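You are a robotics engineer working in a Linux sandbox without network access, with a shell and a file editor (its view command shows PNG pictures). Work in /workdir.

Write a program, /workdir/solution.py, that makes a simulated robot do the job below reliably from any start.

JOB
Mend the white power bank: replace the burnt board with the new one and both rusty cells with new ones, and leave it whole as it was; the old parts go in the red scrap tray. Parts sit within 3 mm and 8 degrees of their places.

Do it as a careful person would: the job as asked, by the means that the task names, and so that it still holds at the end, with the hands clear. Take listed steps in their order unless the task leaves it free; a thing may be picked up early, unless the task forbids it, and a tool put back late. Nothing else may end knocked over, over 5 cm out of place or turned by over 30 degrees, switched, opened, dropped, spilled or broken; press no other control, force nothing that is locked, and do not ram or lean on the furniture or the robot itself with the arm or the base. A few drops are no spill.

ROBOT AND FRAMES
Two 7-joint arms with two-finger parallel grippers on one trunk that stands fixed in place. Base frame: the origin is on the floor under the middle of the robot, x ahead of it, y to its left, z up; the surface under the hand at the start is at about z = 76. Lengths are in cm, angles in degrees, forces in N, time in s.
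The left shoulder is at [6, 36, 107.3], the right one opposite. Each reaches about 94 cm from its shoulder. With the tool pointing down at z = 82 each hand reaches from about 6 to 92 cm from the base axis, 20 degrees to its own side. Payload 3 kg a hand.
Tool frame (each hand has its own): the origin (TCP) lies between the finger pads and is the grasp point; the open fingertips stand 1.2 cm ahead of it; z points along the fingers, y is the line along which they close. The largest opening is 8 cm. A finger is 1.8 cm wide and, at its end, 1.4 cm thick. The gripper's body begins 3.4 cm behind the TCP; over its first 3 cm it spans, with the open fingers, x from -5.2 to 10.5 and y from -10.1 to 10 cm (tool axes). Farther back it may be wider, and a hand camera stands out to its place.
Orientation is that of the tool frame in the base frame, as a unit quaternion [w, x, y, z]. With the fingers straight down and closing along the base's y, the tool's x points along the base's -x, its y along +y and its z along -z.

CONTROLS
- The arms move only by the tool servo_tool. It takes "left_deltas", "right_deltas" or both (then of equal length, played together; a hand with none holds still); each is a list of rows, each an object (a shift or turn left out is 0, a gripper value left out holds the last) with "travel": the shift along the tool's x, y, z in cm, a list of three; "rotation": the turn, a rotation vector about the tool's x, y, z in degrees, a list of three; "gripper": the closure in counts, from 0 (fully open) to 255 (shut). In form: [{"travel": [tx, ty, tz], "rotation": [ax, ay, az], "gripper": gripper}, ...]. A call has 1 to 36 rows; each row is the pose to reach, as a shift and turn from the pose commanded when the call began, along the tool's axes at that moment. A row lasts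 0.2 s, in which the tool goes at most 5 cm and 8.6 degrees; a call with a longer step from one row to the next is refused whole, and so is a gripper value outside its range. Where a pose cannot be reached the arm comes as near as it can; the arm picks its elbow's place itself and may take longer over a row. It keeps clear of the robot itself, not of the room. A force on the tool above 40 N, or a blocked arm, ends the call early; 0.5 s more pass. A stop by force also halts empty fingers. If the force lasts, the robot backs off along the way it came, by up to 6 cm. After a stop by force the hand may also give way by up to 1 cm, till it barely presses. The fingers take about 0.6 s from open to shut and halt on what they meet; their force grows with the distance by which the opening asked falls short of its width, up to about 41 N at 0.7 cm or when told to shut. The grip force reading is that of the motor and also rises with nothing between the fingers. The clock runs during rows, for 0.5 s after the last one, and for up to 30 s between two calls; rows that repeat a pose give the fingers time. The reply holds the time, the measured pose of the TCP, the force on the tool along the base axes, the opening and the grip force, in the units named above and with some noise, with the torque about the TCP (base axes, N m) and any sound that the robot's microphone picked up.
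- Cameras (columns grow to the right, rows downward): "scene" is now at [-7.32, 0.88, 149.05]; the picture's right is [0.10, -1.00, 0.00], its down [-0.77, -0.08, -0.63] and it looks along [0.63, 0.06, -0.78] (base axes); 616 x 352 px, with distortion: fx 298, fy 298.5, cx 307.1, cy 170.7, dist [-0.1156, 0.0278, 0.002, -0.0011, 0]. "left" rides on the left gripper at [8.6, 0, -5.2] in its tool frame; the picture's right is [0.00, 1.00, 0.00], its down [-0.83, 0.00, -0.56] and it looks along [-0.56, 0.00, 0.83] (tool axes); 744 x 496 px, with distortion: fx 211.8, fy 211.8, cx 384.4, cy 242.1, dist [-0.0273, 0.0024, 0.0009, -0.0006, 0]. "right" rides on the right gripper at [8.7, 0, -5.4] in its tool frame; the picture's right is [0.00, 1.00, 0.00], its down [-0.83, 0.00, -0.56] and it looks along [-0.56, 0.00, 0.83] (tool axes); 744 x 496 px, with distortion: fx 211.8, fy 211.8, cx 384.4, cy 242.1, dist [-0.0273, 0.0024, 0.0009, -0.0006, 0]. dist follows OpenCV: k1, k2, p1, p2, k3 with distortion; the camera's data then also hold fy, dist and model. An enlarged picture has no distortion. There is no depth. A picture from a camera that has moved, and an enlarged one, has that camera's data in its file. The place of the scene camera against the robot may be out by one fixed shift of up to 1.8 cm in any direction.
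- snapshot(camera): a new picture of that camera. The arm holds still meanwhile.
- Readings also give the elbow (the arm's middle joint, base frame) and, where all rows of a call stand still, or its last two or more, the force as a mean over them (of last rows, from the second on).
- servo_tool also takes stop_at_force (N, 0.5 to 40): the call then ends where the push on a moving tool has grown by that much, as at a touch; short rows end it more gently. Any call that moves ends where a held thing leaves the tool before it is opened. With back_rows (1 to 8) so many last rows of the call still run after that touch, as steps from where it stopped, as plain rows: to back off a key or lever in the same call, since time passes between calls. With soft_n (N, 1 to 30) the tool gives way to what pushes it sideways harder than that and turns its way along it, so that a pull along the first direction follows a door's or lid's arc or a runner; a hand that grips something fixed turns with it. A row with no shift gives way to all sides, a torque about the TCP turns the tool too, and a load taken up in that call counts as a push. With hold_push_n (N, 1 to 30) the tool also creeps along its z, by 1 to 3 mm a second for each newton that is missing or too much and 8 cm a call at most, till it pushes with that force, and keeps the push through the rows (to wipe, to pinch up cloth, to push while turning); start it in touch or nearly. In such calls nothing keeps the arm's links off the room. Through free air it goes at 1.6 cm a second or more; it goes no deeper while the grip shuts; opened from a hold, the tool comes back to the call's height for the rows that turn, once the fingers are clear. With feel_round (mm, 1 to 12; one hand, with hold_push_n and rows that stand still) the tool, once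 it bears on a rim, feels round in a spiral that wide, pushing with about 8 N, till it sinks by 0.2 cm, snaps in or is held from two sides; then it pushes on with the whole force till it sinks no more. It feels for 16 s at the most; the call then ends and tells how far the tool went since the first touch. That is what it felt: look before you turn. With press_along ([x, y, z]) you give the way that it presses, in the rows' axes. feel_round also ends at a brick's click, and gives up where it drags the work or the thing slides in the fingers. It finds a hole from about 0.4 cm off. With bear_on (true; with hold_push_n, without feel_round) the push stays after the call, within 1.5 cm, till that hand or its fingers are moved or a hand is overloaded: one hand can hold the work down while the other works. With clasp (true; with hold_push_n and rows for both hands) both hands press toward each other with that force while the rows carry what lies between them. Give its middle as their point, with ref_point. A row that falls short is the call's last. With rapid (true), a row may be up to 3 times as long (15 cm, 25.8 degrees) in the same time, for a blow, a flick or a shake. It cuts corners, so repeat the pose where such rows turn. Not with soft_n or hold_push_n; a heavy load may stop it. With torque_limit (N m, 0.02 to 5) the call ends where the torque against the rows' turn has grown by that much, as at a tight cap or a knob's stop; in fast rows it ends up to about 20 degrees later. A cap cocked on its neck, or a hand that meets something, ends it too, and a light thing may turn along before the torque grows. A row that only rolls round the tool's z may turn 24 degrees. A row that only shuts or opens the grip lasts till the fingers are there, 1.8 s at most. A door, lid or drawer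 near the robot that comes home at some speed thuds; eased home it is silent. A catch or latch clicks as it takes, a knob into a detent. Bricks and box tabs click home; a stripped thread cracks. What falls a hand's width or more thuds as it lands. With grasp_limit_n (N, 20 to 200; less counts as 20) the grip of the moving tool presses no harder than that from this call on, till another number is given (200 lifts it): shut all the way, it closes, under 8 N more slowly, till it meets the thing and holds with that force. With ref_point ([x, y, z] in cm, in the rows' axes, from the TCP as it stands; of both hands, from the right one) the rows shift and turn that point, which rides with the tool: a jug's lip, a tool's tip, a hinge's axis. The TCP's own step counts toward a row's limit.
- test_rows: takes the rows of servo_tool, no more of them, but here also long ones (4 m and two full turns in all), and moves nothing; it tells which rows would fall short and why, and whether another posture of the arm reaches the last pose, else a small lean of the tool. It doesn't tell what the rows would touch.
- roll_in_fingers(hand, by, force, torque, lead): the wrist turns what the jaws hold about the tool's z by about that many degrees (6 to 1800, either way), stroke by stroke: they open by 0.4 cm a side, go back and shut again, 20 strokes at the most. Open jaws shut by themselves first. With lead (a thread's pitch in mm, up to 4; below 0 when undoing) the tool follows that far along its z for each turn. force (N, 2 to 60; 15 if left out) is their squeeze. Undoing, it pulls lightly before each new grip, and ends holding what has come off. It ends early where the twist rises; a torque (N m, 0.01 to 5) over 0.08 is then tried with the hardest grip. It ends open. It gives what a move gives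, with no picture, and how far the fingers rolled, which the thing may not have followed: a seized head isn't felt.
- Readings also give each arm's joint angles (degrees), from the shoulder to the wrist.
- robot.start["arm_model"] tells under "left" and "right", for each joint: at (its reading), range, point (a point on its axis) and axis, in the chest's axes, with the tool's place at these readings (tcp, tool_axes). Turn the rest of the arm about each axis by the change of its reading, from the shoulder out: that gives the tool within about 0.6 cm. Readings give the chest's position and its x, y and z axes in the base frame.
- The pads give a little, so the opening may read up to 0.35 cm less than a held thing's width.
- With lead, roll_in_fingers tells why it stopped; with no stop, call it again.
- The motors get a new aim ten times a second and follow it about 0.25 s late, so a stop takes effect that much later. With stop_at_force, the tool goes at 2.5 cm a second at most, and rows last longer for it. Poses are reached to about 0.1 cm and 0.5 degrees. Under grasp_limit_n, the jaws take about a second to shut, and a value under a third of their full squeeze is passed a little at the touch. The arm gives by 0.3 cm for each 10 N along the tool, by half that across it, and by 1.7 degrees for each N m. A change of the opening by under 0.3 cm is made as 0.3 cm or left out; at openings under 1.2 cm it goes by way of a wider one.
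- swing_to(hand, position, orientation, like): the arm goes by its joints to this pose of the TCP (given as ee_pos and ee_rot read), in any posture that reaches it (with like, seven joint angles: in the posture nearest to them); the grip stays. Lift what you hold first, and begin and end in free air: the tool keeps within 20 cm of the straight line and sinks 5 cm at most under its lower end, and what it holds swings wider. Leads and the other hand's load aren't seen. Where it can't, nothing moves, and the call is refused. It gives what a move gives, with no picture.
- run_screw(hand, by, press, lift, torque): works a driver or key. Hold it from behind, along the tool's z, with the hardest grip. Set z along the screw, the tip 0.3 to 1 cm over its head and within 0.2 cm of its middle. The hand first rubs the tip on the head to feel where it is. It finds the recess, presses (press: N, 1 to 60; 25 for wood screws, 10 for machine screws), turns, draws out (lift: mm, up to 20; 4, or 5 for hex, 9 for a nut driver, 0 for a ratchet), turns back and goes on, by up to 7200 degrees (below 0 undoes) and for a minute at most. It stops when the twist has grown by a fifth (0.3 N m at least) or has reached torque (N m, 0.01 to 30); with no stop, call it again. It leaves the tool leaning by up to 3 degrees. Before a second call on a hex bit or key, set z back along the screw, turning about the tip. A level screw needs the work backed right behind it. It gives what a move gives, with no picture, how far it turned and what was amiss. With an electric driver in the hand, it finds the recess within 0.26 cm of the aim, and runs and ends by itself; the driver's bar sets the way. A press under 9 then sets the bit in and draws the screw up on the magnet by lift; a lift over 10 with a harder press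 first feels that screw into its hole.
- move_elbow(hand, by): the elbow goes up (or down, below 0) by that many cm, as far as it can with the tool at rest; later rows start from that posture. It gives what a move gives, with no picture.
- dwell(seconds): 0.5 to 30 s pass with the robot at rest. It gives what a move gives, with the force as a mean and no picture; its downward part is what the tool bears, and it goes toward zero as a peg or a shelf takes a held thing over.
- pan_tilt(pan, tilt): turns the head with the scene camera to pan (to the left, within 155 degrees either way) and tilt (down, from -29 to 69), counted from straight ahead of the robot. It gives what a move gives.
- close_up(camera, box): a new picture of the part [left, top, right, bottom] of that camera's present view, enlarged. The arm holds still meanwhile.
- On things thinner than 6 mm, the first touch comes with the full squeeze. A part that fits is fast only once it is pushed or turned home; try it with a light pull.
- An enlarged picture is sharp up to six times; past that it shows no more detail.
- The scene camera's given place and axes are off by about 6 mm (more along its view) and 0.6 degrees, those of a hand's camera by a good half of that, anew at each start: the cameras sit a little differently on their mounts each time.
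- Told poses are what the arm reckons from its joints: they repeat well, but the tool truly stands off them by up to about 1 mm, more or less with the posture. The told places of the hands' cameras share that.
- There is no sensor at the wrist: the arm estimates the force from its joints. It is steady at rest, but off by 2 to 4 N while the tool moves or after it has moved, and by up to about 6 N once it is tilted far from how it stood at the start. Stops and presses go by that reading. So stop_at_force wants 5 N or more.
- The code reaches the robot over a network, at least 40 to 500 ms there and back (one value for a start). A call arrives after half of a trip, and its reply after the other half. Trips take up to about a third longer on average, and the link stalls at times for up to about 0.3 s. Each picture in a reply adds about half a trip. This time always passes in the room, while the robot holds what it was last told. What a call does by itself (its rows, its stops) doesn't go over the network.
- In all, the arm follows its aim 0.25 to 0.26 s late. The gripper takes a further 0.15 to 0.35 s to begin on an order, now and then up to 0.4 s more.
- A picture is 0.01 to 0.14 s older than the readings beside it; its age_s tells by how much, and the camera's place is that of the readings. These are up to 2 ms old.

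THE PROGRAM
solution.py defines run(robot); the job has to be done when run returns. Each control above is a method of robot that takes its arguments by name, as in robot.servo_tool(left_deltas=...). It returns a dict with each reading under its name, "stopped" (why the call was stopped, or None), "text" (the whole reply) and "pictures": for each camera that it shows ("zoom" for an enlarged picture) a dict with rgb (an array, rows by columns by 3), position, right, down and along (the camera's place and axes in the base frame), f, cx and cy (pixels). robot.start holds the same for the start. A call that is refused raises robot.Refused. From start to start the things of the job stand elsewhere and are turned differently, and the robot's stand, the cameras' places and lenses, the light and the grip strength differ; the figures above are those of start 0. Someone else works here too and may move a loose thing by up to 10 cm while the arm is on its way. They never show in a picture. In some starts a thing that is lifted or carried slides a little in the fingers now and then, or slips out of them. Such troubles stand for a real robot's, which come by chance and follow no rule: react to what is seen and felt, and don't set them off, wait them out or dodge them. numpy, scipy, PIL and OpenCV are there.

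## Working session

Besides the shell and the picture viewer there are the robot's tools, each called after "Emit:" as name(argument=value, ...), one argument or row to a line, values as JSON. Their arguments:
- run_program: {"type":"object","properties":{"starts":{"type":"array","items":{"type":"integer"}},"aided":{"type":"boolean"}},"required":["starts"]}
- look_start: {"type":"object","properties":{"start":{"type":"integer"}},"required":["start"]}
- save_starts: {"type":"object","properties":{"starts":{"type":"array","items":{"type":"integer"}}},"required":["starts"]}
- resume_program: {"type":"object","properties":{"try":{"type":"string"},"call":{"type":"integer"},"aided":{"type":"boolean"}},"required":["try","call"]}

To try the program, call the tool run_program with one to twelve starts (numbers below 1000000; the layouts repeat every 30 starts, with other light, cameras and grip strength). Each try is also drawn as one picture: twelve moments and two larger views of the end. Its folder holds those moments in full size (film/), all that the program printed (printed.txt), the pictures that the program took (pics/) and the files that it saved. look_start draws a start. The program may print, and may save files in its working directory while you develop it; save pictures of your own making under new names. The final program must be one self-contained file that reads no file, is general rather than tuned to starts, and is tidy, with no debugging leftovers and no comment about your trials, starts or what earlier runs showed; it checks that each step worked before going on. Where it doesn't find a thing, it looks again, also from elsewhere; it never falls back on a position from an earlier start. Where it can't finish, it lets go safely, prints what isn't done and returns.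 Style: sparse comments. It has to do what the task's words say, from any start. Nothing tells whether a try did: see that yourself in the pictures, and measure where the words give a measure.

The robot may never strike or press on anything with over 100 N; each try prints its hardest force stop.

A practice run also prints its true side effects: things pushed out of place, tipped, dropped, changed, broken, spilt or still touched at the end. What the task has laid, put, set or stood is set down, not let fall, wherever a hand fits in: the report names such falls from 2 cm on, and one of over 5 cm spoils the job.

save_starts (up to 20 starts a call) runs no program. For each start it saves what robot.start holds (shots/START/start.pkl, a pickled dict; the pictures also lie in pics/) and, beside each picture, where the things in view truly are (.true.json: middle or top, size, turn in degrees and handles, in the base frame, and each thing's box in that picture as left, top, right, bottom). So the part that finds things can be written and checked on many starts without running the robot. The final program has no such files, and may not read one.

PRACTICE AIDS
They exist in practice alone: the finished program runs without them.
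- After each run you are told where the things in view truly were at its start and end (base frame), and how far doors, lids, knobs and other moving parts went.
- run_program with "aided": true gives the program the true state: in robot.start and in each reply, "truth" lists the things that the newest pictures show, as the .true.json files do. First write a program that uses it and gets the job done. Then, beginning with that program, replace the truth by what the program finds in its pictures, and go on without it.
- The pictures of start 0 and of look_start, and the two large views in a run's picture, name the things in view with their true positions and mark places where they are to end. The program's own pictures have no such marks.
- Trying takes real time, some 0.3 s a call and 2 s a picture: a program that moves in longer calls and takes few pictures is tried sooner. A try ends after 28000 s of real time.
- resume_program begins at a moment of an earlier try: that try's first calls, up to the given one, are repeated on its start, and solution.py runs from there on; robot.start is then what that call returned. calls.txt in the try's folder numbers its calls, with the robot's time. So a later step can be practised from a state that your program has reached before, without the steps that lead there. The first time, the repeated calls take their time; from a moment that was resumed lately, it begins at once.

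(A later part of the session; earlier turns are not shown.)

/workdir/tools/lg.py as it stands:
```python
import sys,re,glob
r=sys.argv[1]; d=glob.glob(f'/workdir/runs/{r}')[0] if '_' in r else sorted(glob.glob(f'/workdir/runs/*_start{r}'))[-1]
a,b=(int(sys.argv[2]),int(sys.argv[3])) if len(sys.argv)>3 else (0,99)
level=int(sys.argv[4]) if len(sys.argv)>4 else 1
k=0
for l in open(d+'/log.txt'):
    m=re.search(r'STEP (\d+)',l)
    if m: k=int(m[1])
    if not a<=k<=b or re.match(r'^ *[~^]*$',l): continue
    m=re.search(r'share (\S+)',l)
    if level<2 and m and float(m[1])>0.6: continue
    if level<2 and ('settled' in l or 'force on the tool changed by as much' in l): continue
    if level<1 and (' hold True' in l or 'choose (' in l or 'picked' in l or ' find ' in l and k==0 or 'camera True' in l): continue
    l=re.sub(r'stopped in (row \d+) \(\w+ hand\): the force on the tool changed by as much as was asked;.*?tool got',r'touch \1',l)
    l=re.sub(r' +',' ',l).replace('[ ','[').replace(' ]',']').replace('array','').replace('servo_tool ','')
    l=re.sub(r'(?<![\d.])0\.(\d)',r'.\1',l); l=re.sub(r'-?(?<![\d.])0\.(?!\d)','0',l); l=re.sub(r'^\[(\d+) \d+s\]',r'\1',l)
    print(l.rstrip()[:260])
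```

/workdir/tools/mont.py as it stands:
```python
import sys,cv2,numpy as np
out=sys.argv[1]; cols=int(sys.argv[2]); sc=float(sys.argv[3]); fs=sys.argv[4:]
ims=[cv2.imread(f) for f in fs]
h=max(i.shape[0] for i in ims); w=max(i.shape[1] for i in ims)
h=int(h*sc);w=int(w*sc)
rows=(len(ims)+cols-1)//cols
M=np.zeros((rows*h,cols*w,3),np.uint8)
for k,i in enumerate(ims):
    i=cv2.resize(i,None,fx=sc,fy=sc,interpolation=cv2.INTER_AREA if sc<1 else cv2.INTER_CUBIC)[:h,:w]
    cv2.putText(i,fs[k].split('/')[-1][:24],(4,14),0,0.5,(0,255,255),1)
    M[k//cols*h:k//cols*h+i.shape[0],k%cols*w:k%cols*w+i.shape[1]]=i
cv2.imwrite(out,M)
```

Emit:
run_program(
  starts=[90,99,101,102,103,104,105,106,107,110,111,112],
  aided=true,
)

```text
start 90: the simulator could not run this start; take another

start 99: the simulator could not run this start; take another

start 101: the program ran to its end; ended at 639 s after 330 calls; force stops 0; side effects: none; picture: runs/026_start101/film.png
truly, at the start (base frame, cm): green cell middle [43.5, -16.8, 79.2], turned 42.0 degrees; green cell middle [62.9, -29.8, 79.2], turned 70.0 degrees; new board middle [44.3, -5.2, 76.6], turned -135.0 degrees; white outer shell middle [55.0, 1.0, 83.5], turned -90.0 degrees; burnt board middle [55.0, 1.0, 86.4], turned -90.0 degrees; scrap top [55.0, 19.5, 76.4], turned -90.0 degrees; alcohol dish middle [74.0, -23.0, 84.4], slid to -0.0 (shut 0.0, open 0.7); new parts stand middle [54.6, -17.5, 76.7], turned -90.0 degrees; alcohol dispenser middle [74.0, -23.0, 79.7], turned 90.0 degrees; glue tin lid middle [74.0, -13.0, 77.7], turned 90.0 degrees; tin of ultraviolet glue middle [74.0, -13.0, 77.0], turned 90.0 degrees; tool pot middle [74.5, -3.8, 80.9], turned 90.0 degrees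; blue bench vice middle [55.9, 1.0, 78.0], turned -90.0 degrees; red scrap tray middle [55.0, 19.5, 77.2], turned -90.0 degrees; glue brush middle [82.0, -17.1, 76.6], turned 96.0 degrees; warming plate key middle [73.6, 20.2, 79.3], slid to -0.0 (shut 0.0, open 0.2)
truly, at the end (base frame, cm): green cell middle [55.0, 4.2, 82.0], turned 27.0 degrees; green cell middle [55.1, -0.1, 82.0], turned 79.0 degrees; orange cell spacer middle [55.0, 1.0, 85.6], turned -90.0 degrees; new board middle [55.0, 1.0, 86.4], turned -90.0 degrees; white outer shell middle [55.0, 1.0, 83.5], turned -90.0 degrees; burnt board middle [54.9, 17.3, 77.0], turned 0.0 degrees; rusty cell middle [54.1, 24.2, 77.3], turned -105.0 degrees; rusty cell middle [54.6, 14.5, 77.3], turned -90.0 degrees; scrap top [55.0, 19.5, 76.4], turned -90.0 degrees; ultraviolet lamp box key middle [73.7, 48.0, 77.9], slid to -0.0 (shut 0.0, open 0.2); red scrap tray middle [55.0, 19.5, 77.2], turned -90.0 degrees
truly, parts that move: alcohol dish slides from 0 (shut) to 7 (open) mm: -0 at the start, -0 to -0 on the way, -0 at the end; warming plate key slides from 0 (shut) to 2 (open) mm: -0 at the start, -0 to -0 on the way, -0 at the end; screen cleaner spray trigger turns from 0 (shut) to 20 (open) degrees: -0 at the start, -0 to -0 on the way, -0 at the end; ultraviolet lamp box key slides from 0 (shut) to 2 (open) mm: -0 at the start, -0 to -0 on the way, -0 at the end; cell charger key slides from 0 (shut) to 2 (open) mm: -0 at the start, -0 to -0 on the way, -0 at the end; warming plate dial turns from -90 (shut) to 90 (open) degrees: -90 at the start, -90 to -90 on the way, -90 at the end; ultraviolet box lid turns from 0 (shut) to 100 (open) degrees: -0 at the start, -0 to -0 on the way, -0 at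 the end
The power bank is mended and the old parts are in the scrap tray.

start 102: the program ran to its end; ended at 614 s after 371 calls; force stops 0; side effects: none; picture: runs/026_start102/film.png
truly, at the start (base frame, cm): green cell middle [62.5, -12.2, 79.2], turned -43.0 degrees; green cell middle [62.4, -17.4, 79.2], turned 48.0 degrees; new board middle [53.9, -12.5, 78.0], turned 78.0 degrees; white outer shell middle [55.0, 6.0, 83.5], turned -90.0 degrees; burnt board middle [55.0, 6.0, 86.4], turned -90.0 degrees; scrap top [55.0, 24.5, 76.4], turned -90.0 degrees; alcohol dish middle [74.0, -18.0, 84.4], slid to -0.0 (shut 0.0, open 0.7); alcohol dispenser middle [74.0, -18.0, 79.7], turned 90.0 degrees; glue tin lid middle [74.0, -8.0, 77.7], turned 90.0 degrees; tin of ultraviolet glue middle [74.0, -8.0, 77.0], turned 90.0 degrees; new parts stand middle [53.4, -10.6, 76.7], turned -91.0 degrees; screen cleaner spray trigger middle [88.6, 2.5, 94.0], turned to -0.0 degrees (shut 0.0, open 20.0); glue brush middle [82.0, -12.1, 76.6], turned 96.0 degrees; tool pot middle [74.5, 1.2, 80.9], turned 90.0 degrees; screen cleaner spray middle [85.5, 2.5, 87.2], turned -180.0 degrees; red scrap tray middle [55.0, 24.5, 77.2], turned -90.0 degrees
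truly, at the end (base frame, cm): green cell middle [55.0, 5.0, 82.0], turned -54.0 degrees; green cell middle [55.0, 9.2, 82.0], turned 19.0 degrees; orange cell spacer middle [54.9, 6.0, 85.6], turned -90.0 degrees; new board middle [54.9, 6.1, 86.4], turned -90.0 degrees; white outer shell middle [55.0, 6.0, 83.5], turned -90.0 degrees; burnt board middle [55.0, 26.9, 77.0], turned 1.0 degrees; rusty cell middle [55.7, 20.3, 77.3], turned -104.0 degrees; rusty cell middle [54.4, 29.8, 77.3], turned -94.0 degrees; scrap top [55.1, 25.0, 76.4], turned -89.0 degrees; red scrap tray middle [55.1, 25.0, 77.2], turned -89.0 degrees; ultraviolet lamp box key middle [73.7, 53.0, 77.9], slid to -0.0 (shut 0.0, open 0.2)
truly, parts that move: alcohol dish slides from 0 (shut) to 7 (open) mm: -0 at the start, -0 to -0 on the way, -0 at the end; screen cleaner spray trigger turns from 0 (shut) to 20 (open) degrees: -0 at the start, -0 to -0 on the way, -0 at the end; ultraviolet lamp box key slides from 0 (shut) to 2 (open) mm: -0 at the start, -0 to -0 on the way, -0 at the end; cell charger key slides from 0 (shut) to 2 (open) mm: -0 at the start, -0 to -0 on the way, -0 at the end; warming plate key slides from 0 (shut) to 2 (open) mm: -0 at the start, -0 to -0 on the way, -0 at the end; warming plate dial turns from -90 (shut) to 90 (open) degrees: -90 at the start, -90 to -90 on the way, -90 at the end; ultraviolet box lid turns from 0 (shut) to 100 (open) degrees: -0 at the start, -0 to -0 on the way, -0 at the end
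The power bank is mended and the old parts are in the scrap tray.

start 103: the program ran to its end; ended at 630 s after 318 calls; force stops 0; side effects: none; picture: runs/026_start103/film.png
truly, at the start (base frame, cm): green cell middle [42.1, -5.9, 79.2], turned -66.0 degrees; green cell middle [65.9, 1.0, 79.2], turned -166.0 degrees; new board middle [45.1, -16.1, 76.6], turned -89.0 degrees; white outer shell middle [55.0, -4.0, 83.5], turned -90.0 degrees; burnt board middle [55.0, -4.0, 86.4], turned -90.0 degrees; scrap top [55.0, 14.5, 76.4], turned -90.0 degrees; red scrap tray middle [55.0, 14.5, 77.2], turned -90.0 degrees; new parts stand middle [54.6, -22.5, 76.7], turned -90.0 degrees; alcohol dish middle [74.0, -28.0, 84.4], slid to -0.0 (shut 0.0, open 0.7); warming plate dial middle [73.0, 20.8, 79.1], turned to -90.0 degrees (shut -90.0, open 90.0); warming plate key middle [73.6, 15.2, 79.3], slid to -0.0 (shut 0.0, open 0.2); blue bench vice middle [55.9, -4.0, 78.0], turned -90.0 degrees; alcohol dispenser middle [74.0, -28.0, 79.7], turned 90.0 degrees; glue tin lid middle [74.0, -18.0, 77.7], turned 90.0 degrees; tool pot middle [74.5, -8.8, 80.9], turned 90.0 degrees; warming plate middle [80.3, 23.0, 79.7], turned -90.0 degrees
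truly, at the end (base frame, cm): green cell middle [55.0, -5.0, 82.0], turned -83.0 degrees; green cell middle [55.0, -0.8, 82.0], turned 137.0 degrees; orange cell spacer middle [55.0, -4.0, 85.6], turned -90.0 degrees; new board middle [55.0, -4.0, 86.4], turned -90.0 degrees; white outer shell middle [55.0, -4.0, 83.5], turned -90.0 degrees; burnt board middle [55.1, 17.3, 77.0], turned 0.0 degrees; rusty cell middle [54.7, 20.6, 77.3], turned -95.0 degrees; rusty cell middle [55.1, 11.0, 77.3], turned 75.0 degrees; scrap top [55.1, 15.2, 76.4], turned -90.0 degrees; new parts stand middle [54.6, -22.5, 76.7], turned -90.0 degrees; ultraviolet lamp box key middle [73.7, 43.0, 77.9], slid to -0.0 (shut 0.0, open 0.2); alcohol dish middle [74.0, -28.0, 84.4], slid to -0.0 (shut 0.0, open 0.7)
truly, parts that move: alcohol dish slides from 0 (shut) to 7 (open) mm: -0 at the start, -0 to -0 on the way, -0 at the end; warming plate dial turns from -90 (shut) to 90 (open) degrees: -90 at the start, -90 to -90 on the way, -90 at the end; warming plate key slides from 0 (shut) to 2 (open) mm: -0 at the start, -0 to -0 on the way, -0 at the end; screen cleaner spray trigger turns from 0 (shut) to 20 (open) degrees: -0 at the start, -0 to -0 on the way, -0 at the end; cell charger key slides from 0 (shut) to 2 (open) mm: -0 at the start, -0 to -0 on the way, -0 at the end; ultraviolet lamp box key slides from 0 (shut) to 2 (open) mm: -0 at the start, -0 to -0 on the way, -0 at the end; ultraviolet box lid turns from 0 (shut) to 100 (open) degrees: -0 at the start, -0 to -0 on the way, -0 at the end
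The power bank is mended and the old parts are in the scrap tray.

start 104: the program ran to its end; ended at 619 s after 370 calls; force stops 0; side effects: none; picture: runs/026_start104/film.png
truly, at the start (base frame, cm): green cell middle [50.7, 0.9, 79.2], turned -47.0 degrees; green cell middle [70.4, -12.1, 79.2], turned -138.0 degrees; new board middle [47.6, -12.7, 76.6], turned 160.0 degrees; white outer shell middle [60.0, 1.0, 83.5], turned -90.0 degrees; burnt board middle [60.0, 1.0, 86.4], turned -90.0 degrees; scrap top [60.0, 19.5, 76.4], turned -90.0 degrees; red scrap tray middle [60.0, 19.5, 77.2], turned -90.0 degrees; new parts stand middle [59.6, -17.5, 76.7], turned -90.0 degrees; alcohol dish middle [79.0, -23.0, 84.4], slid to -0.0 (shut 0.0, open 0.7); warming plate dial middle [78.0, 25.8, 79.1], turned to -90.0 degrees (shut -90.0, open 90.0); blue bench vice middle [60.9, 1.0, 78.0], turned -90.0 degrees; warming plate key middle [78.6, 20.2, 79.3], slid to -0.0 (shut 0.0, open 0.2); alcohol dispenser middle [79.0, -23.0, 79.7], turned 90.0 degrees; glue tin lid middle [79.0, -13.0, 77.7], turned 90.0 degrees; tool pot middle [79.5, -3.8, 80.9], turned 90.0 degrees; tin of ultraviolet glue middle [79.0, -13.0, 77.0], turned 90.0 degrees
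truly, at the end (base frame, cm): green cell middle [60.0, 4.2, 82.0], turned -97.0 degrees; green cell middle [60.0, -0.1, 82.0], turned -120.0 degrees; orange cell spacer middle [60.0, 0.9, 85.6], turned -90.0 degrees; new board middle [60.0, 0.9, 86.4], turned -90.0 degrees; white outer shell middle [60.0, 1.0, 83.5], turned -90.0 degrees; burnt board middle [60.0, 17.4, 77.0], turned 0.0 degrees; rusty cell middle [60.2, 23.9, 77.3], turned 78.0 degrees; rusty cell middle [58.8, 14.9, 77.3], turned 87.0 degrees; scrap top [60.0, 19.5, 76.4], turned -90.0 degrees
truly, parts that move: alcohol dish slides from 0 (shut) to 7 (open) mm: -0 at the start, -0 to -0 on the way, -0 at the end; warming plate dial turns from -90 (shut) to 90 (open) degrees: -90 at the start, -90 to -90 on the way, -90 at the end; warming plate key slides from 0 (shut) to 2 (open) mm: -0 at the start, -0 to -0 on the way, -0 at the end; screen cleaner spray trigger turns from 0 (shut) to 20 (open) degrees: -0 at the start, -0 to -0 on the way, -0 at the end; cell charger key slides from 0 (shut) to 2 (open) mm: -0 at the start, -0 to -0 on the way, -0 at the end; ultraviolet lamp box key slides from 0 (shut) to 2 (open) mm: -0 at the start, -0 to -0 on the way, -0 at the end; ultraviolet box lid turns from 0 (shut) to 100 (open) degrees: -0 at the start, -0 to -0 on the way, -0 at the end
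The power bank is mended and the old parts are in the scrap tray.

start 105: the simulator could not run this start; take another

start 106: the program ran to its end; ended at 464 s after 237 calls; force stops 0; side effects: none; picture: runs/026_start106/film.png
truly, at the start (base frame, cm): green cell middle [73.8, 9.0, 79.2], turned 163.0 degrees; green cell middle [48.1, 3.4, 79.2], turned -87.0 degrees; new board middle [58.3, -10.3, 77.4], turned -17.0 degrees; white outer shell middle [60.0, 6.0, 83.5], turned -90.0 degrees; burnt board middle [60.0, 6.0, 86.4], turned -90.0 degrees; scrap top [60.0, 24.5, 76.4], turned -90.0 degrees; alcohol dish middle [79.0, -18.0, 84.4], slid to -0.0 (shut 0.0, open 0.7); red scrap tray middle [60.0, 24.5, 77.2], turned -90.0 degrees; alcohol dispenser middle [79.0, -18.0, 79.7], turned 90.0 degrees; new parts stand middle [61.6, -15.3, 76.7], turned -113.0 degrees; warming plate dial middle [78.0, 30.8, 79.1], turned to -90.0 degrees (shut -90.0, open 90.0); warming plate key middle [78.6, 25.2, 79.3], slid to -0.0 (shut 0.0, open 0.2); glue tin lid middle [79.0, -8.0, 77.7], turned 90.0 degrees; blue bench vice middle [60.9, 6.0, 78.0], turned -90.0 degrees; tin of ultraviolet glue middle [79.0, -8.0, 77.0], turned 90.0 degrees; tool pot middle [79.5, 1.2, 80.9], turned 90.0 degrees
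truly, at the end (base frame, cm): green cell middle [67.7, 8.4, 76.9], turned 16.0 degrees; green cell middle [60.0, 7.1, 82.0], turned -90.0 degrees; green cell middle [60.0, 5.0, 82.0], turned -138.0 degrees; green cell middle [60.0, 2.9, 82.0], turned -90.0 degrees; orange cell spacer middle [50.0, -26.0, 76.7], turned -90.0 degrees; new board middle [58.3, -10.3, 77.4], turned -17.0 degrees; white outer shell middle [50.1, 42.1, 79.8], turned -90.0 degrees; burnt board middle [59.9, 26.5, 77.0], turned 0.0 degrees; rusty cell middle [60.3, 29.5, 77.3], turned -90.0 degrees; rusty cell middle [59.3, 20.2, 77.3], turned -105.0 degrees; scrap top [60.0, 24.5, 76.4], turned -90.0 degrees; red scrap tray middle [60.0, 24.5, 77.2], turned -90.0 degrees
truly, parts that move: alcohol dish slides from 0 (shut) to 7 (open) mm: -0 at the start, -0 to -0 on the way, -0 at the end; warming plate dial turns from -90 (shut) to 90 (open) degrees: -90 at the start, -90 to -90 on the way, -90 at the end; warming plate key slides from 0 (shut) to 2 (open) mm: -0 at the start, -0 to -0 on the way, -0 at the end; screen cleaner spray trigger turns from 0 (shut) to 20 (open) degrees: -0 at the start, -0 to -0 on the way, -0 at the end; cell charger key slides from 0 (shut) to 2 (open) mm: -0 at the start, -0 to -0 on the way, -0 at the end; ultraviolet lamp box key slides from 0 (shut) to 2 (open) mm: -0 at the start, -0 to -0 on the way, -0 at the end; ultraviolet box lid turns from 0 (shut) to 100 (open) degrees: -0 at the start, -0 to -0 on the way, -0 at the end
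Stopped: there is no way to take the new cell. Not done: fitting the second new cell, putting the spacer back, fitting the new board, putting the shell back, pressing the shell home.

start 107: the simulator could not run this start; take another

start 110: the program ran to its end; ended at 648 s after 312 calls; force stops 0; side effects: none; picture: runs/026_start110/film.png
truly, at the start (base frame, cm): green cell middle [49.8, -27.2, 79.2], turned -166.0 degrees; green cell middle [59.9, -19.2, 79.2], turned -161.0 degrees; new board middle [40.7, -12.5, 76.8], turned 150.0 degrees; white outer shell middle [50.0, 1.0, 83.5], turned -90.0 degrees; burnt board middle [50.0, 1.0, 86.4], turned -90.0 degrees; scrap top [50.0, 19.5, 76.4], turned -90.0 degrees; alcohol dish middle [69.0, -23.0, 84.4], slid to -0.0 (shut 0.0, open 0.7); red scrap tray middle [50.0, 19.5, 77.2], turned -90.0 degrees; warming plate key middle [68.6, 20.2, 79.3], slid to -0.0 (shut 0.0, open 0.2); warming plate dial middle [68.0, 25.8, 79.1], turned to -90.0 degrees (shut -90.0, open 90.0); alcohol dispenser middle [69.0, -23.0, 79.7], turned 90.0 degrees; blue bench vice middle [50.9, 1.0, 78.0], turned -90.0 degrees; warming plate middle [75.3, 28.0, 79.7], turned -90.0 degrees; cell charger key middle [70.2, 4.7, 78.6], slid to -0.0 (shut 0.0, open 0.2); new parts stand middle [49.2, -16.1, 76.7], turned -83.0 degrees; glue tin lid middle [69.0, -13.0, 77.7], turned 90.0 degrees
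truly, at the end (base frame, cm): green cell middle [50.0, 0.0, 82.0], turned -143.0 degrees; green cell middle [50.0, 4.2, 82.0], turned -84.0 degrees; orange cell spacer middle [50.0, 1.0, 85.6], turned -90.0 degrees; new board middle [50.0, 1.0, 86.4], turned -90.0 degrees; white outer shell middle [49.9, 1.1, 83.5], turned -90.0 degrees; burnt board middle [50.0, 21.5, 77.0], turned 1.0 degrees; rusty cell middle [51.0, 24.4, 77.3], turned -94.0 degrees; rusty cell middle [51.2, 15.5, 77.3], turned -88.0 degrees; scrap top [50.1, 19.5, 76.4], turned -90.0 degrees; ultraviolet lamp box key middle [68.7, 48.0, 77.9], slid to -0.0 (shut 0.0, open 0.2); ultraviolet box lid middle [75.1, 55.0, 82.1], turned to -0.0 degrees (shut 0.0, open 100.0); red scrap tray middle [50.1, 19.5, 77.2], turned -90.0 degrees; blue back cover middle [71.5, -45.1, 76.1], turned -2.0 degrees; alcohol dish middle [69.0, -23.0, 84.4], slid to -0.0 (shut 0.0, open 0.7); warming plate dial middle [68.0, 25.8, 79.1], turned to -90.0 degrees (shut -90.0, open 90.0); ultraviolet lamp box middle [75.3, 55.0, 78.8], turned -90.0 degrees
truly, parts that move: alcohol dish slides from 0 (shut) to 7 (open) mm: -0 at the start, -0 to -0 on the way, -0 at the end; warming plate key slides from 0 (shut) to 2 (open) mm: -0 at the start, -0 to -0 on the way, -0 at the end; warming plate dial turns from -90 (shut) to 90 (open) degrees: -90 at the start, -90 to -90 on the way, -90 at the end; cell charger key slides from 0 (shut) to 2 (open) mm: -0 at the start, -0 to -0 on the way, -0 at the end; ultraviolet lamp box key slides from 0 (shut) to 2 (open) mm: -0 at the start, -0 to -0 on the way, -0 at the end; screen cleaner spray trigger turns from 0 (shut) to 20 (open) degrees: -0 at the start, -0 to -0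 on the way, -0 at the end; ultraviolet box lid turns from 0 (shut) to 100 (open) degrees: -0 at the start, -0 to -0 on the way, -0 at the end
The power bank is mended and the old parts are in the scrap tray.

start 111: the program ran to its end; ended at 586 s after 313 calls; force stops 0; side effects: none; picture: runs/026_start111/film.png
truly, at the start (base frame, cm): green cell middle [50.3, -9.5, 79.2], turned 64.0 degrees; green cell middle [70.0, 8.6, 79.2], turned -149.0 degrees; new board middle [50.3, -0.3, 76.6], turned -11.0 degrees; white outer shell middle [60.0, 11.0, 83.5], turned -90.0 degrees; burnt board middle [60.0, 11.0, 86.4], turned -90.0 degrees; scrap top [60.0, 29.5, 76.4], turned -90.0 degrees; red scrap tray middle [60.0, 29.5, 77.2], turned -90.0 degrees; warming plate dial middle [78.0, 35.8, 79.1], turned to -90.0 degrees (shut -90.0, open 90.0); warming plate key middle [78.6, 30.2, 79.3], slid to -0.0 (shut 0.0, open 0.2); new parts stand middle [59.6, -7.5, 76.7], turned -90.0 degrees; blue bench vice middle [60.9, 11.0, 78.0], turned -90.0 degrees; warming plate middle [85.3, 38.0, 79.7], turned -90.0 degrees; cell charger key middle [80.2, 14.7, 78.6], slid to -0.0 (shut 0.0, open 0.2); ultraviolet lamp box key middle [78.7, 58.0, 77.9], slid to -0.0 (shut 0.0, open 0.2); cell charger middle [85.3, 18.0, 77.4], turned -90.0 degrees; tool pot middle [79.5, 6.2, 80.9], turned 90.0 degrees
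truly, at the end (base frame, cm): green cell middle [60.0, 10.0, 82.0], turned 39.0 degrees; green cell middle [60.0, 14.2, 82.0], turned 112.0 degrees; orange cell spacer middle [60.0, 11.0, 85.6], turned -90.0 degrees; new board middle [60.0, 11.0, 86.4], turned -90.0 degrees; white outer shell middle [60.0, 11.0, 83.5], turned -90.0 degrees; burnt board middle [60.0, 31.8, 77.0], turned 0.0 degrees; rusty cell middle [59.5, 34.4, 77.3], turned 90.0 degrees; rusty cell middle [59.7, 25.2, 77.3], turned -105.0 degrees; scrap top [60.0, 29.7, 76.4], turned -90.0 degrees; red scrap tray middle [60.0, 29.7, 77.2], turned -90.0 degrees
truly, parts that move: warming plate dial turns from -90 (shut) to 90 (open) degrees: -90 at the start, -90 to -90 on the way, -90 at the end; warming plate key slides from 0 (shut) to 2 (open) mm: -0 at the start, -0 to -0 on the way, -0 at the end; cell charger key slides from 0 (shut) to 2 (open) mm: -0 at the start, -0 to -0 on the way, -0 at the end; ultraviolet lamp box key slides from 0 (shut) to 2 (open) mm: -0 at the start, -0 to -0 on the way, -0 at the end; alcohol dish slides from 0 (shut) to 7 (open) mm: -0 at the start, -0 to -0 on the way, -0 at the end; screen cleaner spray trigger turns from 0 (shut) to 20 (open) degrees: -0 at the start, -0 to -0 on the way, -0 at the end; ultraviolet box lid turns from 0 (shut) to 100 (open) degrees: -0 at the start, -0 to -0 on the way, -0 at the end
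The power bank is mended and the old parts are in the scrap tray.

start 112: the simulator could not run this start; take another
```

```bash
cd /workdir; ls runs | grep 026; for s in 90 99 105 107 112; do ls runs/026_start$s 2>/dev/null | wc -l; tail -2 runs/026_start$s/log.txt 2>/dev/null; done; python tools/sm.py 026; df -h /workdir | tail -1; nproc; free -g
```

```text
026_start101
026_start102
026_start103
026_start104
026_start105
026_start106
026_start107
026_start110
026_start111
026_start112
026_start90
026_start99
134
[209 369s]     servo_tool {'stop_at_force': 6} STOP: stopped in row 21 (left hand): the force on the tool changed by as much as was asked; the commanded pose now lies on the row's line, as far along as the tool got [] [54.99, 9.25, 83.7] F [1.3, 0.5, 2.0] w 1.76
[209 369s]   lower short -0.00 [-0.01  0.04  0.    0.08 -0.04  0.08]
125
[228 353s]     fit055 CELL v1 sp0.40 share 0.85 d [-0.06 -0.    0.04 -0.1   0.14 -0.  ] at [49.98  9.29 88.49] h89.8 l0.3
[228 353s]   hold True [-0.04 -0.    0.05 -0.11 -0.24 -0.  ] w 1.74
161
[235 413s]     servo_tool {'stop_at_force': 6} STOP: stopped in row 11 (left hand): the force on the tool changed by as much as was asked; the commanded pose now lies on the row's line, as far along as the tool got [] [55.02, 1.02, 86.56] F [1.9, -0.3, -0.4] w 2.25
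[235 413s]   lower short 0.03 [-0.06  0.03 -0.03 -0.13 -0.02  0.13]
149
[225 418s]   settled [-0.02  0.01  0.05 -0.    0.16 -0.08]
[227 424s]   picked spacer w 2.3 hold [ 0.02  0.   -0.03  0.   -0.16  0.  ]
166
[248 394s]   seated True True [ 0.05 -0.    0.01  0.02  0.25  0.04]
[248 394s] STEP 11 fitting the new board  (real 751s)
== 026_start101 last step 14 [330 639s] END snap
  s11 @247 traces agree 0.45
  s11 @268 hold False [-0.09 -0.06 -0.02 -1.51 -0.04 0.21] w 0.22
== 026_start102 last step 14 [371 614s] END snap
  s10 @213 fit064 SPACER v2 sp0.40 share 0.06 d [0. 0.01 0. 0.09 0.1 0.01] at [46.97 42.06 75.97] h-90.2 l0.5
  s10 @213 fit065 SPACER v2 sp0.20 share 0.07 d [0. 0. 0.01 0.02 0.11 0.01] at [46.97 42.06 75.97] h-90.2 l0.5
  s10 @213 fit066 SPACER v2 sp0.40 share 0.05 d [0. 0.01 0. 0.02 0.12 0.01] at [46.97 42.06 75.97] h-90.2 l0.5
  s10 @213 fit067 SPACER v2 sp0.80 share 0.05 d [0. 0.01 0. 0.18 0.11 0. ] at [46.98 42.06 75.97] h-90.2 l0.5
  s10 @213 LOST spacer in examine line 1091
  s10 @213 RECOVER spacer loose
  s10 @240 find SPACER 1.18 (([52.85, 48.69, 76.99]), 'h96 l5')
  s10 @243 plan spacer left (([-0. , -1.42, 0. , 0. ]), 2.3, 0.0) [52.9 48.66 77.67 2.23 4.16 -84.15]
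  s11 @272 traces agree -0.50
  s11 @274 plan new board right (([-0. , -1.6, 0. , 0. ]), 0.24, 0.0) [53.86 -12.54 78.95 -0.01 -0.56 77.88]
  s11 @295 test_rows: right hand would fall short: row 4, 5 (row 4: joint 7 at its end (1 is at the shoulder); short by 0.3 cm and 55.0 degrees; another posture of the arm reaches the last pose)
  s11 @299 plan new board left (([-0. , -1.6, 0. , 0. ]), 0.24, 0.0) [48.93 -23.9 77.55 0.6 -0.58 -29.72]
== 026_start103 last step 14 [318 630s] END snap
  s11 @252 traces agree -0.40
== 026_start104 last step 14 [370 619s] END snap
  s10 @229 fit064 SPACER v2 sp0.40 share 0.19 d [-0. -0.02 -0. 0.67 0.34 -0. ] at [49.99 -29.17 76.04] h-90.1 l0.7
  s10 @229 fit065 SPACER v2 sp0.20 share 0.21 d [-0.01 -0.01 0.01 0.55 0.21 -0. ] at [49.99 -29.17 76.05] h-90.1 l0.5
  s10 @229 fit066 SPACER v2 sp0.40 share 0.14 d [0.02 0.01 -0.03 1.21 0.54 -0. ] at [50.02 -29.19 76.01] h-90.1 l1.3
  s10 @229 fit067 SPACER v2 sp0.80 share 0.24 d [0.02 -0.01 -0.03 1. 0.24 0.02] at [50.01 -29.2 76.01] h-90.1 l1.0
  s10 @229 LOST spacer in examine line 1091
  s10 @229 RECOVER spacer loose
  s10 @256 find SPACER 1.38 (([48.83, -20.51, 76.77]), 'h-91 l0')
  s10 @258 plan spacer left (([-0. , -1.42, 0. , 0. ]), 2.3, 0.0) [48.83 -20.51 77.45 -0.02 0.14 -91.17]
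  s11 @289 traces agree -0.48
  s11 @311 fit098 BOARD v1 sp0.40 share 0.39 d [-0.56 -0.02 -0.94 -1.16 -2.33 0.21] at [59.94 1.47 86.48] h-90.1 l2.4
  s11 @311 fit100 BOARD v1 sp0.40 share 0.45 d [0.73 0.02 0.46 -4.5 2.21 0.15] at [59.68 -0.09 84.4 ] h-89.9 l5.1
  s11 @311 fit101 BOARD v1 sp0.40 share 0.39 d [-0.01 -0. -0.02 0.82 -6.84 -1.45] at [59.75 0.41 84.34] h-88.5 l5.7
  s11 @311 fit106 BOARD v1 sp0.40 share 0.42 d [0.15 0.01 -0.11 -1.67 2.22 -0.95] at [59.88 0.91 85.69] h-89.3 l11.7
  s11 @311 fit107 BOARD v1 sp0.40 share 0.45 d [0.42 -0.01 0.51 -1.25 -4.14 -0.46] at [59.82 0.69 85.21] h-89.1 l16.0
  s11 @311 fit108 BOARD v1 sp0.40 share 0.00 d [0. 0. 0. 0. -0. -0.] at [59.98 1.17 84.89] h-89.9 l13.8
  s11 @311 fit109 BOARD v1 sp0.40 share 0.00 d [0. 0. 0. 0. -0. -0.] at [59.98 1.17 84.89] h-89.9 l13.8
  s11 @311 hold False [-0.09 0.03 0.35 0.21 6.57 -0.53] w 0.22
== 026_start105 last step 10 [235 413s]   l NO SNAP

== 026_start106 last step 9 [237 463s] END NO SNAP
  s9 @203 servo_tool {} STOP: stopped in row 5 (left hand): the held thing left the tool; the commanded pose is now the measured one ['heard: thud'] [73.72, 9.05, 94.09] F [-0.3, 0.5, 0.4] w 0.0
  s9 @204 LOST new cell in hover line 1241
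  s9 @204 RECOVER new cell loose
  s9 @231 find CELL 1.19 (([67.68, 8.21, 77.04]), 'h42 l92')
  s9 @236 button_up False [-16.66 -0.01 -5.54]
  s9 @236 plan new cell left None None
  s9 @236 plan new cell left None None
  s9 @236 plan new cell left None None
  s9 <run_path>.Trouble: there is no way to take the new cell
== 026_start107 last step 10 [227 424s]   p NO SNAP
  s7 @145 hold False [0.57 0.01 1.11 0.13 6.85 -0.21] w 1.63
  s7 @150 hold False [0.93 0.01 1.45 0. -1.43 -0. ] w 1.63
  s7 @157 lower short -0.38 [-0.15 0.01 0.36 0.14 -0.14 -0.05]
== 026_start110 last step 14 [312 648s] END snap
  s1 @52 fit004 SHELL v1 sp0.05 share 0.36 d [0.07 -0.01 0.01 0.13 0.19 -0.04] at [49.94 1.3 90.12] h90.2 l0.1
  s1 @52 hold False [0.12 -0.01 2.36 0.26 0.39 -0.09] w 2.77
  s11 @247 traces agree -0.41
== 026_start111 last step 14 [313 586s] END snap
  s11 @246 traces agree 0.40
== 026_start112 last step 11 [248 394s] STE NO SNAP

== 026_start90 last step 9 [209 369s]   l NO SNAP

== 026_start99 last step 9 [228 353s]   h NO SNAP
  s4 @100 servo_tool {'stop_at_force': 7} STOP: stopped in row 4 (left hand): the held thing left the tool; the commanded pose is now the measured one [] [39.93, -26.01, 78.15] F [1.8, 1.5, 0.7] 
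  s4 @103 LOST spacer in lower line 1241
  s4 @103 RECOVER spacer loose
  s4 @130 find SPACER 1.04 (([39.89, -25.49, 76.96]), 'h91 l3')
  s8 @204 lower short 1.23 [0.03 -0. -1.23 -0.11 -0.09 0.2 ]
  s8 @206 servo_tool {'hold_push_n': 10, 'feel_round': 3} STOP: stopped in row 3 (left hand): it sank and bears again, or is held from two sides; the commanded pose is now the measured one [] [49
/dev/vda        252G  7.3G   74G   9% /
2
               total        used        free      shared  buff/cache   available
Mem:               3           0           2           0           0           3
Swap:              0           0           0
```

```bash
cd /workdir; python tools/lg.py 026_start106 9 10 1 | head -70
```

```text
189 STEP 9 fitting the second new cell (real 670s)
191 plan new cell left (([0 , -5.7, 0 , 0]), 1.75, .0) [73.58 9. 81.71 -.13 -.67 -24.24]
201 picked new cell w 1.77 hold [.02 0 .05 0 .11 0]
202 choose (([59.98, 9.25, 84.44, .14, .08, -89.64]), 'lean 0')
203 {} STOP: stopped in row 5 (left hand): the held thing left the tool; the commanded pose is now the measured one ['heard: thud'] [73.72, 9.05, 94.09] F [-.3, .5, .4] w .0
204 LOST new cell in hover line 1241
204 RECOVER new cell loose
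231 likeness SHELL [1.29]
231 likeness SPACER [1.]
231 likeness TRAY [1.16]
231 likeness BOARD [1.2]
231 find CELL 1.19 (([67.68, 8.21, 77.04]), 'h42 l92')
236 button_up False [-16.66 -.01 -5.54]
236 plan new cell left None None
236 plan new cell left None None
236 plan new cell left None None
236 Traceback (most recent call last):
 File "solution.py", line 1672, in g
 try: return f()
 File "solution.py", line 1527, in <lambda>
 ('fitting the second new cell', lambda: self.mount(self.cells[1])),
 File "solution.py", line 1460, in mount
 return thing.state == 'mounted' or self.take(thing, self.seats) and self.seat(thing)
 File "solution.py", line 1286, in take
 raise Trouble(f'there is no way to take the {thing.name}')
<run_path>.Trouble: there is no way to take the new cell
237 END
```

```bash
cd /workdir; dmesg 2>/dev/null | tail -15 | cut -c1-200; ls runs/026_start106/fit*.jpg | tail -4; grep -n "fit0" runs/026_start106/log.txt | tail -4; python tools/mont.py pics/m.png 2 1 $(ls runs/026_start106/fit*.jpg | tail -2) $(ls runs/026_start106/film/* | tail -2)
```

```text
runs/026_start106/fit050.jpg
runs/026_start106/fit051.jpg
runs/026_start106/fit052.jpg
runs/026_start106/fit053.jpg
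125:[195 380s]     fit050 CELL v1 sp0.40 share 0.98 d [ 0.1   0.12 -0.09 -0.11  0.81  0.12] at [73.74  9.08 75.92] h-24.1 l0.2
126:[197 383s]     fit051 CELL v2 sp0.40 share 0.92 d [-0.01  0.03  0.   -0.   -0.05  0.56] at [73.75  9.11 75.92] h-23.6 l0.1
137:[234 454s]     fit052 CELL v1 sp0.40 share 0.94 d [ 0.32  0.04 -0.24  1.46 -1.95 -0.22] at [66.72 11.52 76.7 ] h-100.4 l89.5
138:[236 457s]     fit053 CELL v2 sp0.40 share 0.90 d [ 0.01  0.04  0.02  0.01 -0.41 -0.09] at [66.76 11.51 76.67] h-93.5 l89.1
```

View /workdir/pics/m.png

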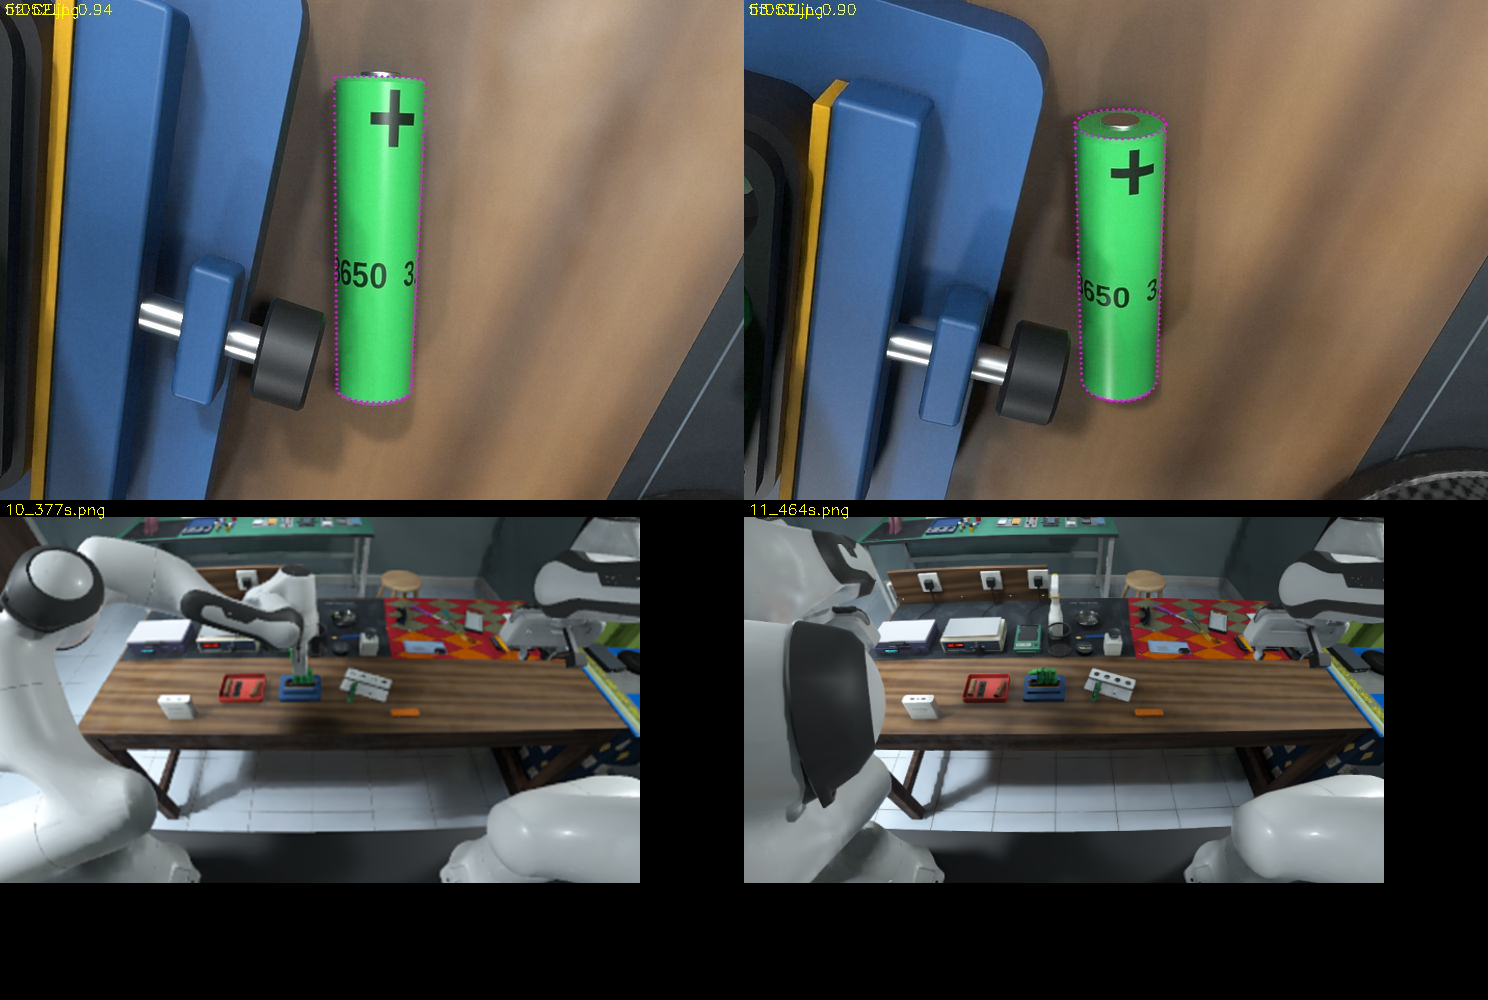

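```bash
cd /workdir; cat dev/off3.py; cat dev/t7.py; cat dev/t9.py
```

```text
import sys,json,glob,pickle,time,os
exec(open('/workdir/dev/off2.py').read())
KINDS={n:k for n,k in list(globals().items()) if isinstance(k,Kind)}
def sol(n): return KINDS[n].solids if isinstance(n,str) else fingers(n)
def unpack(p):
    return View({**p,'rgb':cv2.imdecode(p['jpg'],1)},p['T'],[(sol(n),t) for n,t in p['blockers']])
def rundir(r): return glob.glob(f'/workdir/runs/{r}')[0] if '_' in r else sorted(glob.glob(f'/workdir/runs/*_start{r}'))[-1]
def loadsurvey(r,k=1):
    V,corner,th=pickle.load(open(f'{rundir(r)}/survey{k}.pkl','rb'))
    return [unpack(p) for p in V],Bench(corner+Bench.STEP*np.array(Bench.SHAPE)/2),[Thing(n,KINDS[k],T,s) for n,k,T,s in th]
def loadfit(r,k):
    V,name,T,centre,spread,bl,axes,T1=pickle.load(open(f'{rundir(r)}/fit{k:03d}.pkl','rb'))
    return [unpack(p) for p in V],KINDS[name].solids,T,centre,spread,[(sol(n),t) for n,t in bl],axes,T1
def showmap(b,things=()):
    H=np.maximum(b.clutter,BENCH-1)
    im=cv2.applyColorMap(((H-BENCH+1)*15).clip(0,255).astype(np.uint8),cv2.COLORMAP_TURBO)
    im[b.bare&(H<BENCH)]=(60,80,100)
    for t in things: im[b.cells(t.points)]=255
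    return im
class FakeRobot:
    Refused=ValueError
    def __init__(s):
        s.start=pickle.load(open('/workdir/shots/0/start.pkl','rb'))
    def test_rows(s,**k): return {'text':''}
def loadjob(r,k):
    st=pickle.load(open(f'{rundir(r)}/state{k:02d}.pkl','rb')); job=Job(FakeRobot())
    for t,d in zip(job.things,st['things']): t.__dict__.update(d); t.kind=KINDS[d['kind']]
    job.bench=Bench.__new__(Bench); job.bench.__dict__.update(st['bench']); job.rusty=[job.slots[k] for k in st['rusty']]; job.litter,job.old_traces=st['litter'],st['traces']
    job.first_views=[unpack(p) for p in st['first']]
    for a,(m,tm,aim,lens) in zip(job.arms,st['arms']):
        a.mount,a.told_mount,a.aim,a.lens=m,tm,aim,lens; a.at=aim
        if a.side==st['arm']: job.arm=a
    def use(arm): job.arm=arm
    job.use=use
    return job
exec(open('/workdir/dev/off3.py').read())
r='023_start89'
j=loadjob(r,8); th=j.cells[0]
n=max(int(f[-7:-4]) for f in glob.glob(rundir(r)+'/fit*.pkl')); th.T=loadfit(r,n)[-1]
V,b,things=loadsurvey(r,3); j.bench.chart(V,j.others())
print(th.centre,th.T[:3,2])
for flip in (0,1):
  if flip: th.T=th.T@shift(z=6.39)@turn(y=180)
  H=j.heights(th); spun=j.choices(th); out=[]
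  for arm in j.arms:
    for g in th.kind.grips:
        takes=gripping(spun,g); st=arm.strain(takes)
        for T,s in zip(takes,st):
            if np.isfinite(s):
                P=apply(T,g.hand); bad=P[:,2]<H[0][j.bench.cells(P)]
                out.append((bad.sum(),arm.side,untwist(inv(DOWN)@g.pose)[[0,2,4,5]].round(1),g.width,g.skew,arm.stance(T)[3:].round(),'strain',s.round(1),g.hand[bad].mean(0).round(1) if bad.any() else '',P[bad].mean(0).round(1) if bad.any() else ''))
  for o in sorted(out,key=lambda o:o[0])[:6]: print(*o)
  for goals in [j.seats]+[functools.partial(j.spots,rest=rest) for rest in th.kind.rests]:
        t=time.time(); g=j.plan(th,goals)
        print(g and (j.arm.side,untwist(inv(DOWN)@g.pose)[[0,2,4,5]].round(1),g.width,j.arm.stance(gripping(th.T,g)).round()),time.time()-t)
sheet([cv2.resize(showmap(j.bench,j.others())[::-1,::-1],None,fx=2.4,fy=2.4,interpolation=0),V[3].rgb[:,:,::-1]],2)
exec(open('/workdir/dev/off3.py').read())
rng=np.random.default_rng(1)
ims=[]
for r in ('022_start31','022_start34','022_start46','022_start49'):
  for k,nm,rest in ((11,'board',UPRIGHT),(8,'cell',UPRIGHT),(8,'lying',LYING)):
    j=loadjob(r,k); th=j.board if nm=='board' else j.cells[0]
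    im=cv2.resize(showmap(j.bench,j.others(th)),None,fx=2,fy=2,interpolation=0)
    tops=j.heights(th)[0]; n=0; res=[0,0,0]
    free=ndimage.binary_closing(j.bench.bare,iterations=5)&(tops<BENCH+0.5)
    free[:int((30-20)/0.25)]=False
    while n<40:
        v=np.array([[*(j.bench.middle+[rng.uniform(-20,14),rng.uniform(-32,12)]),0,0,0,rng.uniform(0,360)]])
        T=resting(th.kind,rest,v)[0]
        if not free[j.bench.cells(apply(T,th.kind.skin))].all(): continue
        th.T=T; n+=1; col=(0,0,255); w=2
        if j.plan(th,j.seats): col=(0,255,0); w=0
        elif any(j.plan(th,functools.partial(j.spots,rest=q)) for q in th.kind.rests): col=(0,255,255); w=1
        res[w]+=1
        c=j.bench.cells(th.points); im[c[0]*2,c[1]*2]=col
    print(r,nm,res,j.bench.middle,flush=True); ims.append(im[::-1,::-1][60:440,200:])
sheet(ims,3)
```

```bash
cd /workdir; sed -e "s/023_start89/026_start106/; s/loadjob(r,8); th=j.cells\[0\]/loadjob(r,9); th=j.cells[1]/; s/loadsurvey(r,3)/loadsurvey(r,2)/; s/for flip in (0,1)/for flip in (1,)/; s/\[:6\]/[:24]/" dev/t7.py > dev/t14.py; python dev/t14.py
```

```text
[67.68   8.452 76.717] [ 0.287 -0.958  0.015]
11 right [ -0.   -3.2 -69.3 -69.3] 6.45 0 [ -1.  -0. 197.] strain 6.3 [-0.9 -4.2  0.5] [65.6 12.3 76.9]
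11 left [ -0.   -3.2 -69.3 -69.3] 6.45 0 [  -1.   -0. -163.] strain 1.3 [-0.9 -4.2  0.5] [65.6 12.3 76.9]
32 right [ -0.   -3.2 -69.3 -69.3] 6.45 -18 [ -1.   0. 179.] strain 5.7 [-0.7  3.7  0.3] [66.9  4.9 77.3]
32 left [ -0.   -3.2 -69.3 -69.3] 6.45 -18 [  -1.    0. -181.] strain 1.8 [-0.7  3.7  0.3] [66.9  4.9 77.3]
33 right [ -0.   -3.2 -69.3 -69.3] 6.45 0 [  3. -15. 197.] strain 4.1 [-2.6 -2.8 -3.3] [63.6 10.3 80. ]
33 left [ -0.   -3.2 -69.3 -69.3] 6.45 0 [   3.  -15. -163.] strain 2.2 [-2.6 -2.8 -3.3] [63.6 10.3 80. ]
33 left [ -0.   -3.2 -69.3 -69.3] 6.45 0 [  -5.   14. -163.] strain 2.9 [ 0.1 -1.  -1.2] [67.8  9.6 78.7]
34 left [ -0.   -3.2 -69.3 -69.3] 6.45 -18 [  -0.   15. -181.] strain 3.9 [-0.7  3.8  0.4] [66.7  4.8 77.4]
35 right [ -0.   -3.2 -69.3 -69.3] 6.45 -18 [ -1. -15. 179.] strain 3.8 [-1.8  3.2 -1.7] [65.4  5.3 78.8]
35 left [ -0.   -3.2 -69.3 -69.3] 6.45 -18 [  -1.  -15. -181.] strain 2.8 [-1.8  3.2 -1.7] [65.4  5.3 78.8]
40 left [ -0.   -3.2 -69.3  69.3] 6.45 -18 [-0. 15. -1.] strain 3.0 [ 2.  -3.4 -0.3] [65.7  5.1 78.5]
44 right [ -0.   -3.2 -69.3  69.3] 6.45 0 [-1. -0. 17.] strain 4.5 [ 6.   1.2 -4.2] [61.6  8.  81.7]
44 left [ -0.   -3.2 -69.3  69.3] 6.45 0 [-1. -0. 17.] strain 1.4 [ 6.   1.2 -4.2] [61.6  8.  81.7]
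48 left [ -0.   -3.2 -69.3  69.3] 6.45 0 [-5. 14. 17.] strain 3.0 [ 2.9  0.6 -2.3] [65.3  8.5 80.6]
49 right [ -0.   -3.2 -69.3  69.3] 6.45 -18 [-1.  0. -1.] strain 5.0 [ 3.1 -3.  -1.9] [64.5  5.6 79.4]
49 left [ -0.   -3.2 -69.3  69.3] 6.45 -18 [-1.  0. -1.] strain 0.9 [ 3.1 -3.  -1.9] [64.5  5.6 79.4]
55 right [ -0.   -3.2 -69.3  69.3] 6.45 -18 [ -1. -15.  -1.] strain 3.1 [ 3.9 -2.5 -3.5] [63.   6.1 80. ]
55 left [ -0.   -3.2 -69.3  69.3] 6.45 -18 [ -1. -15.  -1.] strain 1.9 [ 3.9 -2.5 -3.5] [63.   6.1 80. ]
62 left [ -0.   -3.2 -69.3  69.3] 6.45 0 [-9. 29. 16.] strain 7.4 [-0.7 -0.9 -2.2] [69.6  8.1 79.1]
68 right [ -0.   -3.2 -69.3 -69.3] 6.45 -18 [ -1. -30. 179.] strain 3.9 [-3.1  2.4 -4.8] [62.5  6.2 80.2]
68 left [ -0.   -3.2 -69.3 -69.3] 6.45 -18 [  -1.  -30. -181.] strain 3.8 [-3.1  2.4 -4.8] [62.5  6.2 80.2]
70 right [ -0.   -3.2 -69.3 -69.3] 6.45 0 [  8. -29. 197.] strain 4.3 [-3.6 -1.1 -5.6] [61.7  7.9 80.6]
70 left [ -0.   -3.2 -69.3 -69.3] 6.45 0 [   8.  -29. -163.] strain 3.2 [-3.6 -1.1 -5.6] [61.7  7.9 80.6]
77 right [ -0.   -3.2 -69.3  69.3] 6.45 0 [  3. -15.  17.] strain 2.3 [ 5.4  0.9 -5.2] [61.1  7.5 81.2]
None 0.007343292236328125
None 0.24861383438110352
None 0.37255167961120605
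```

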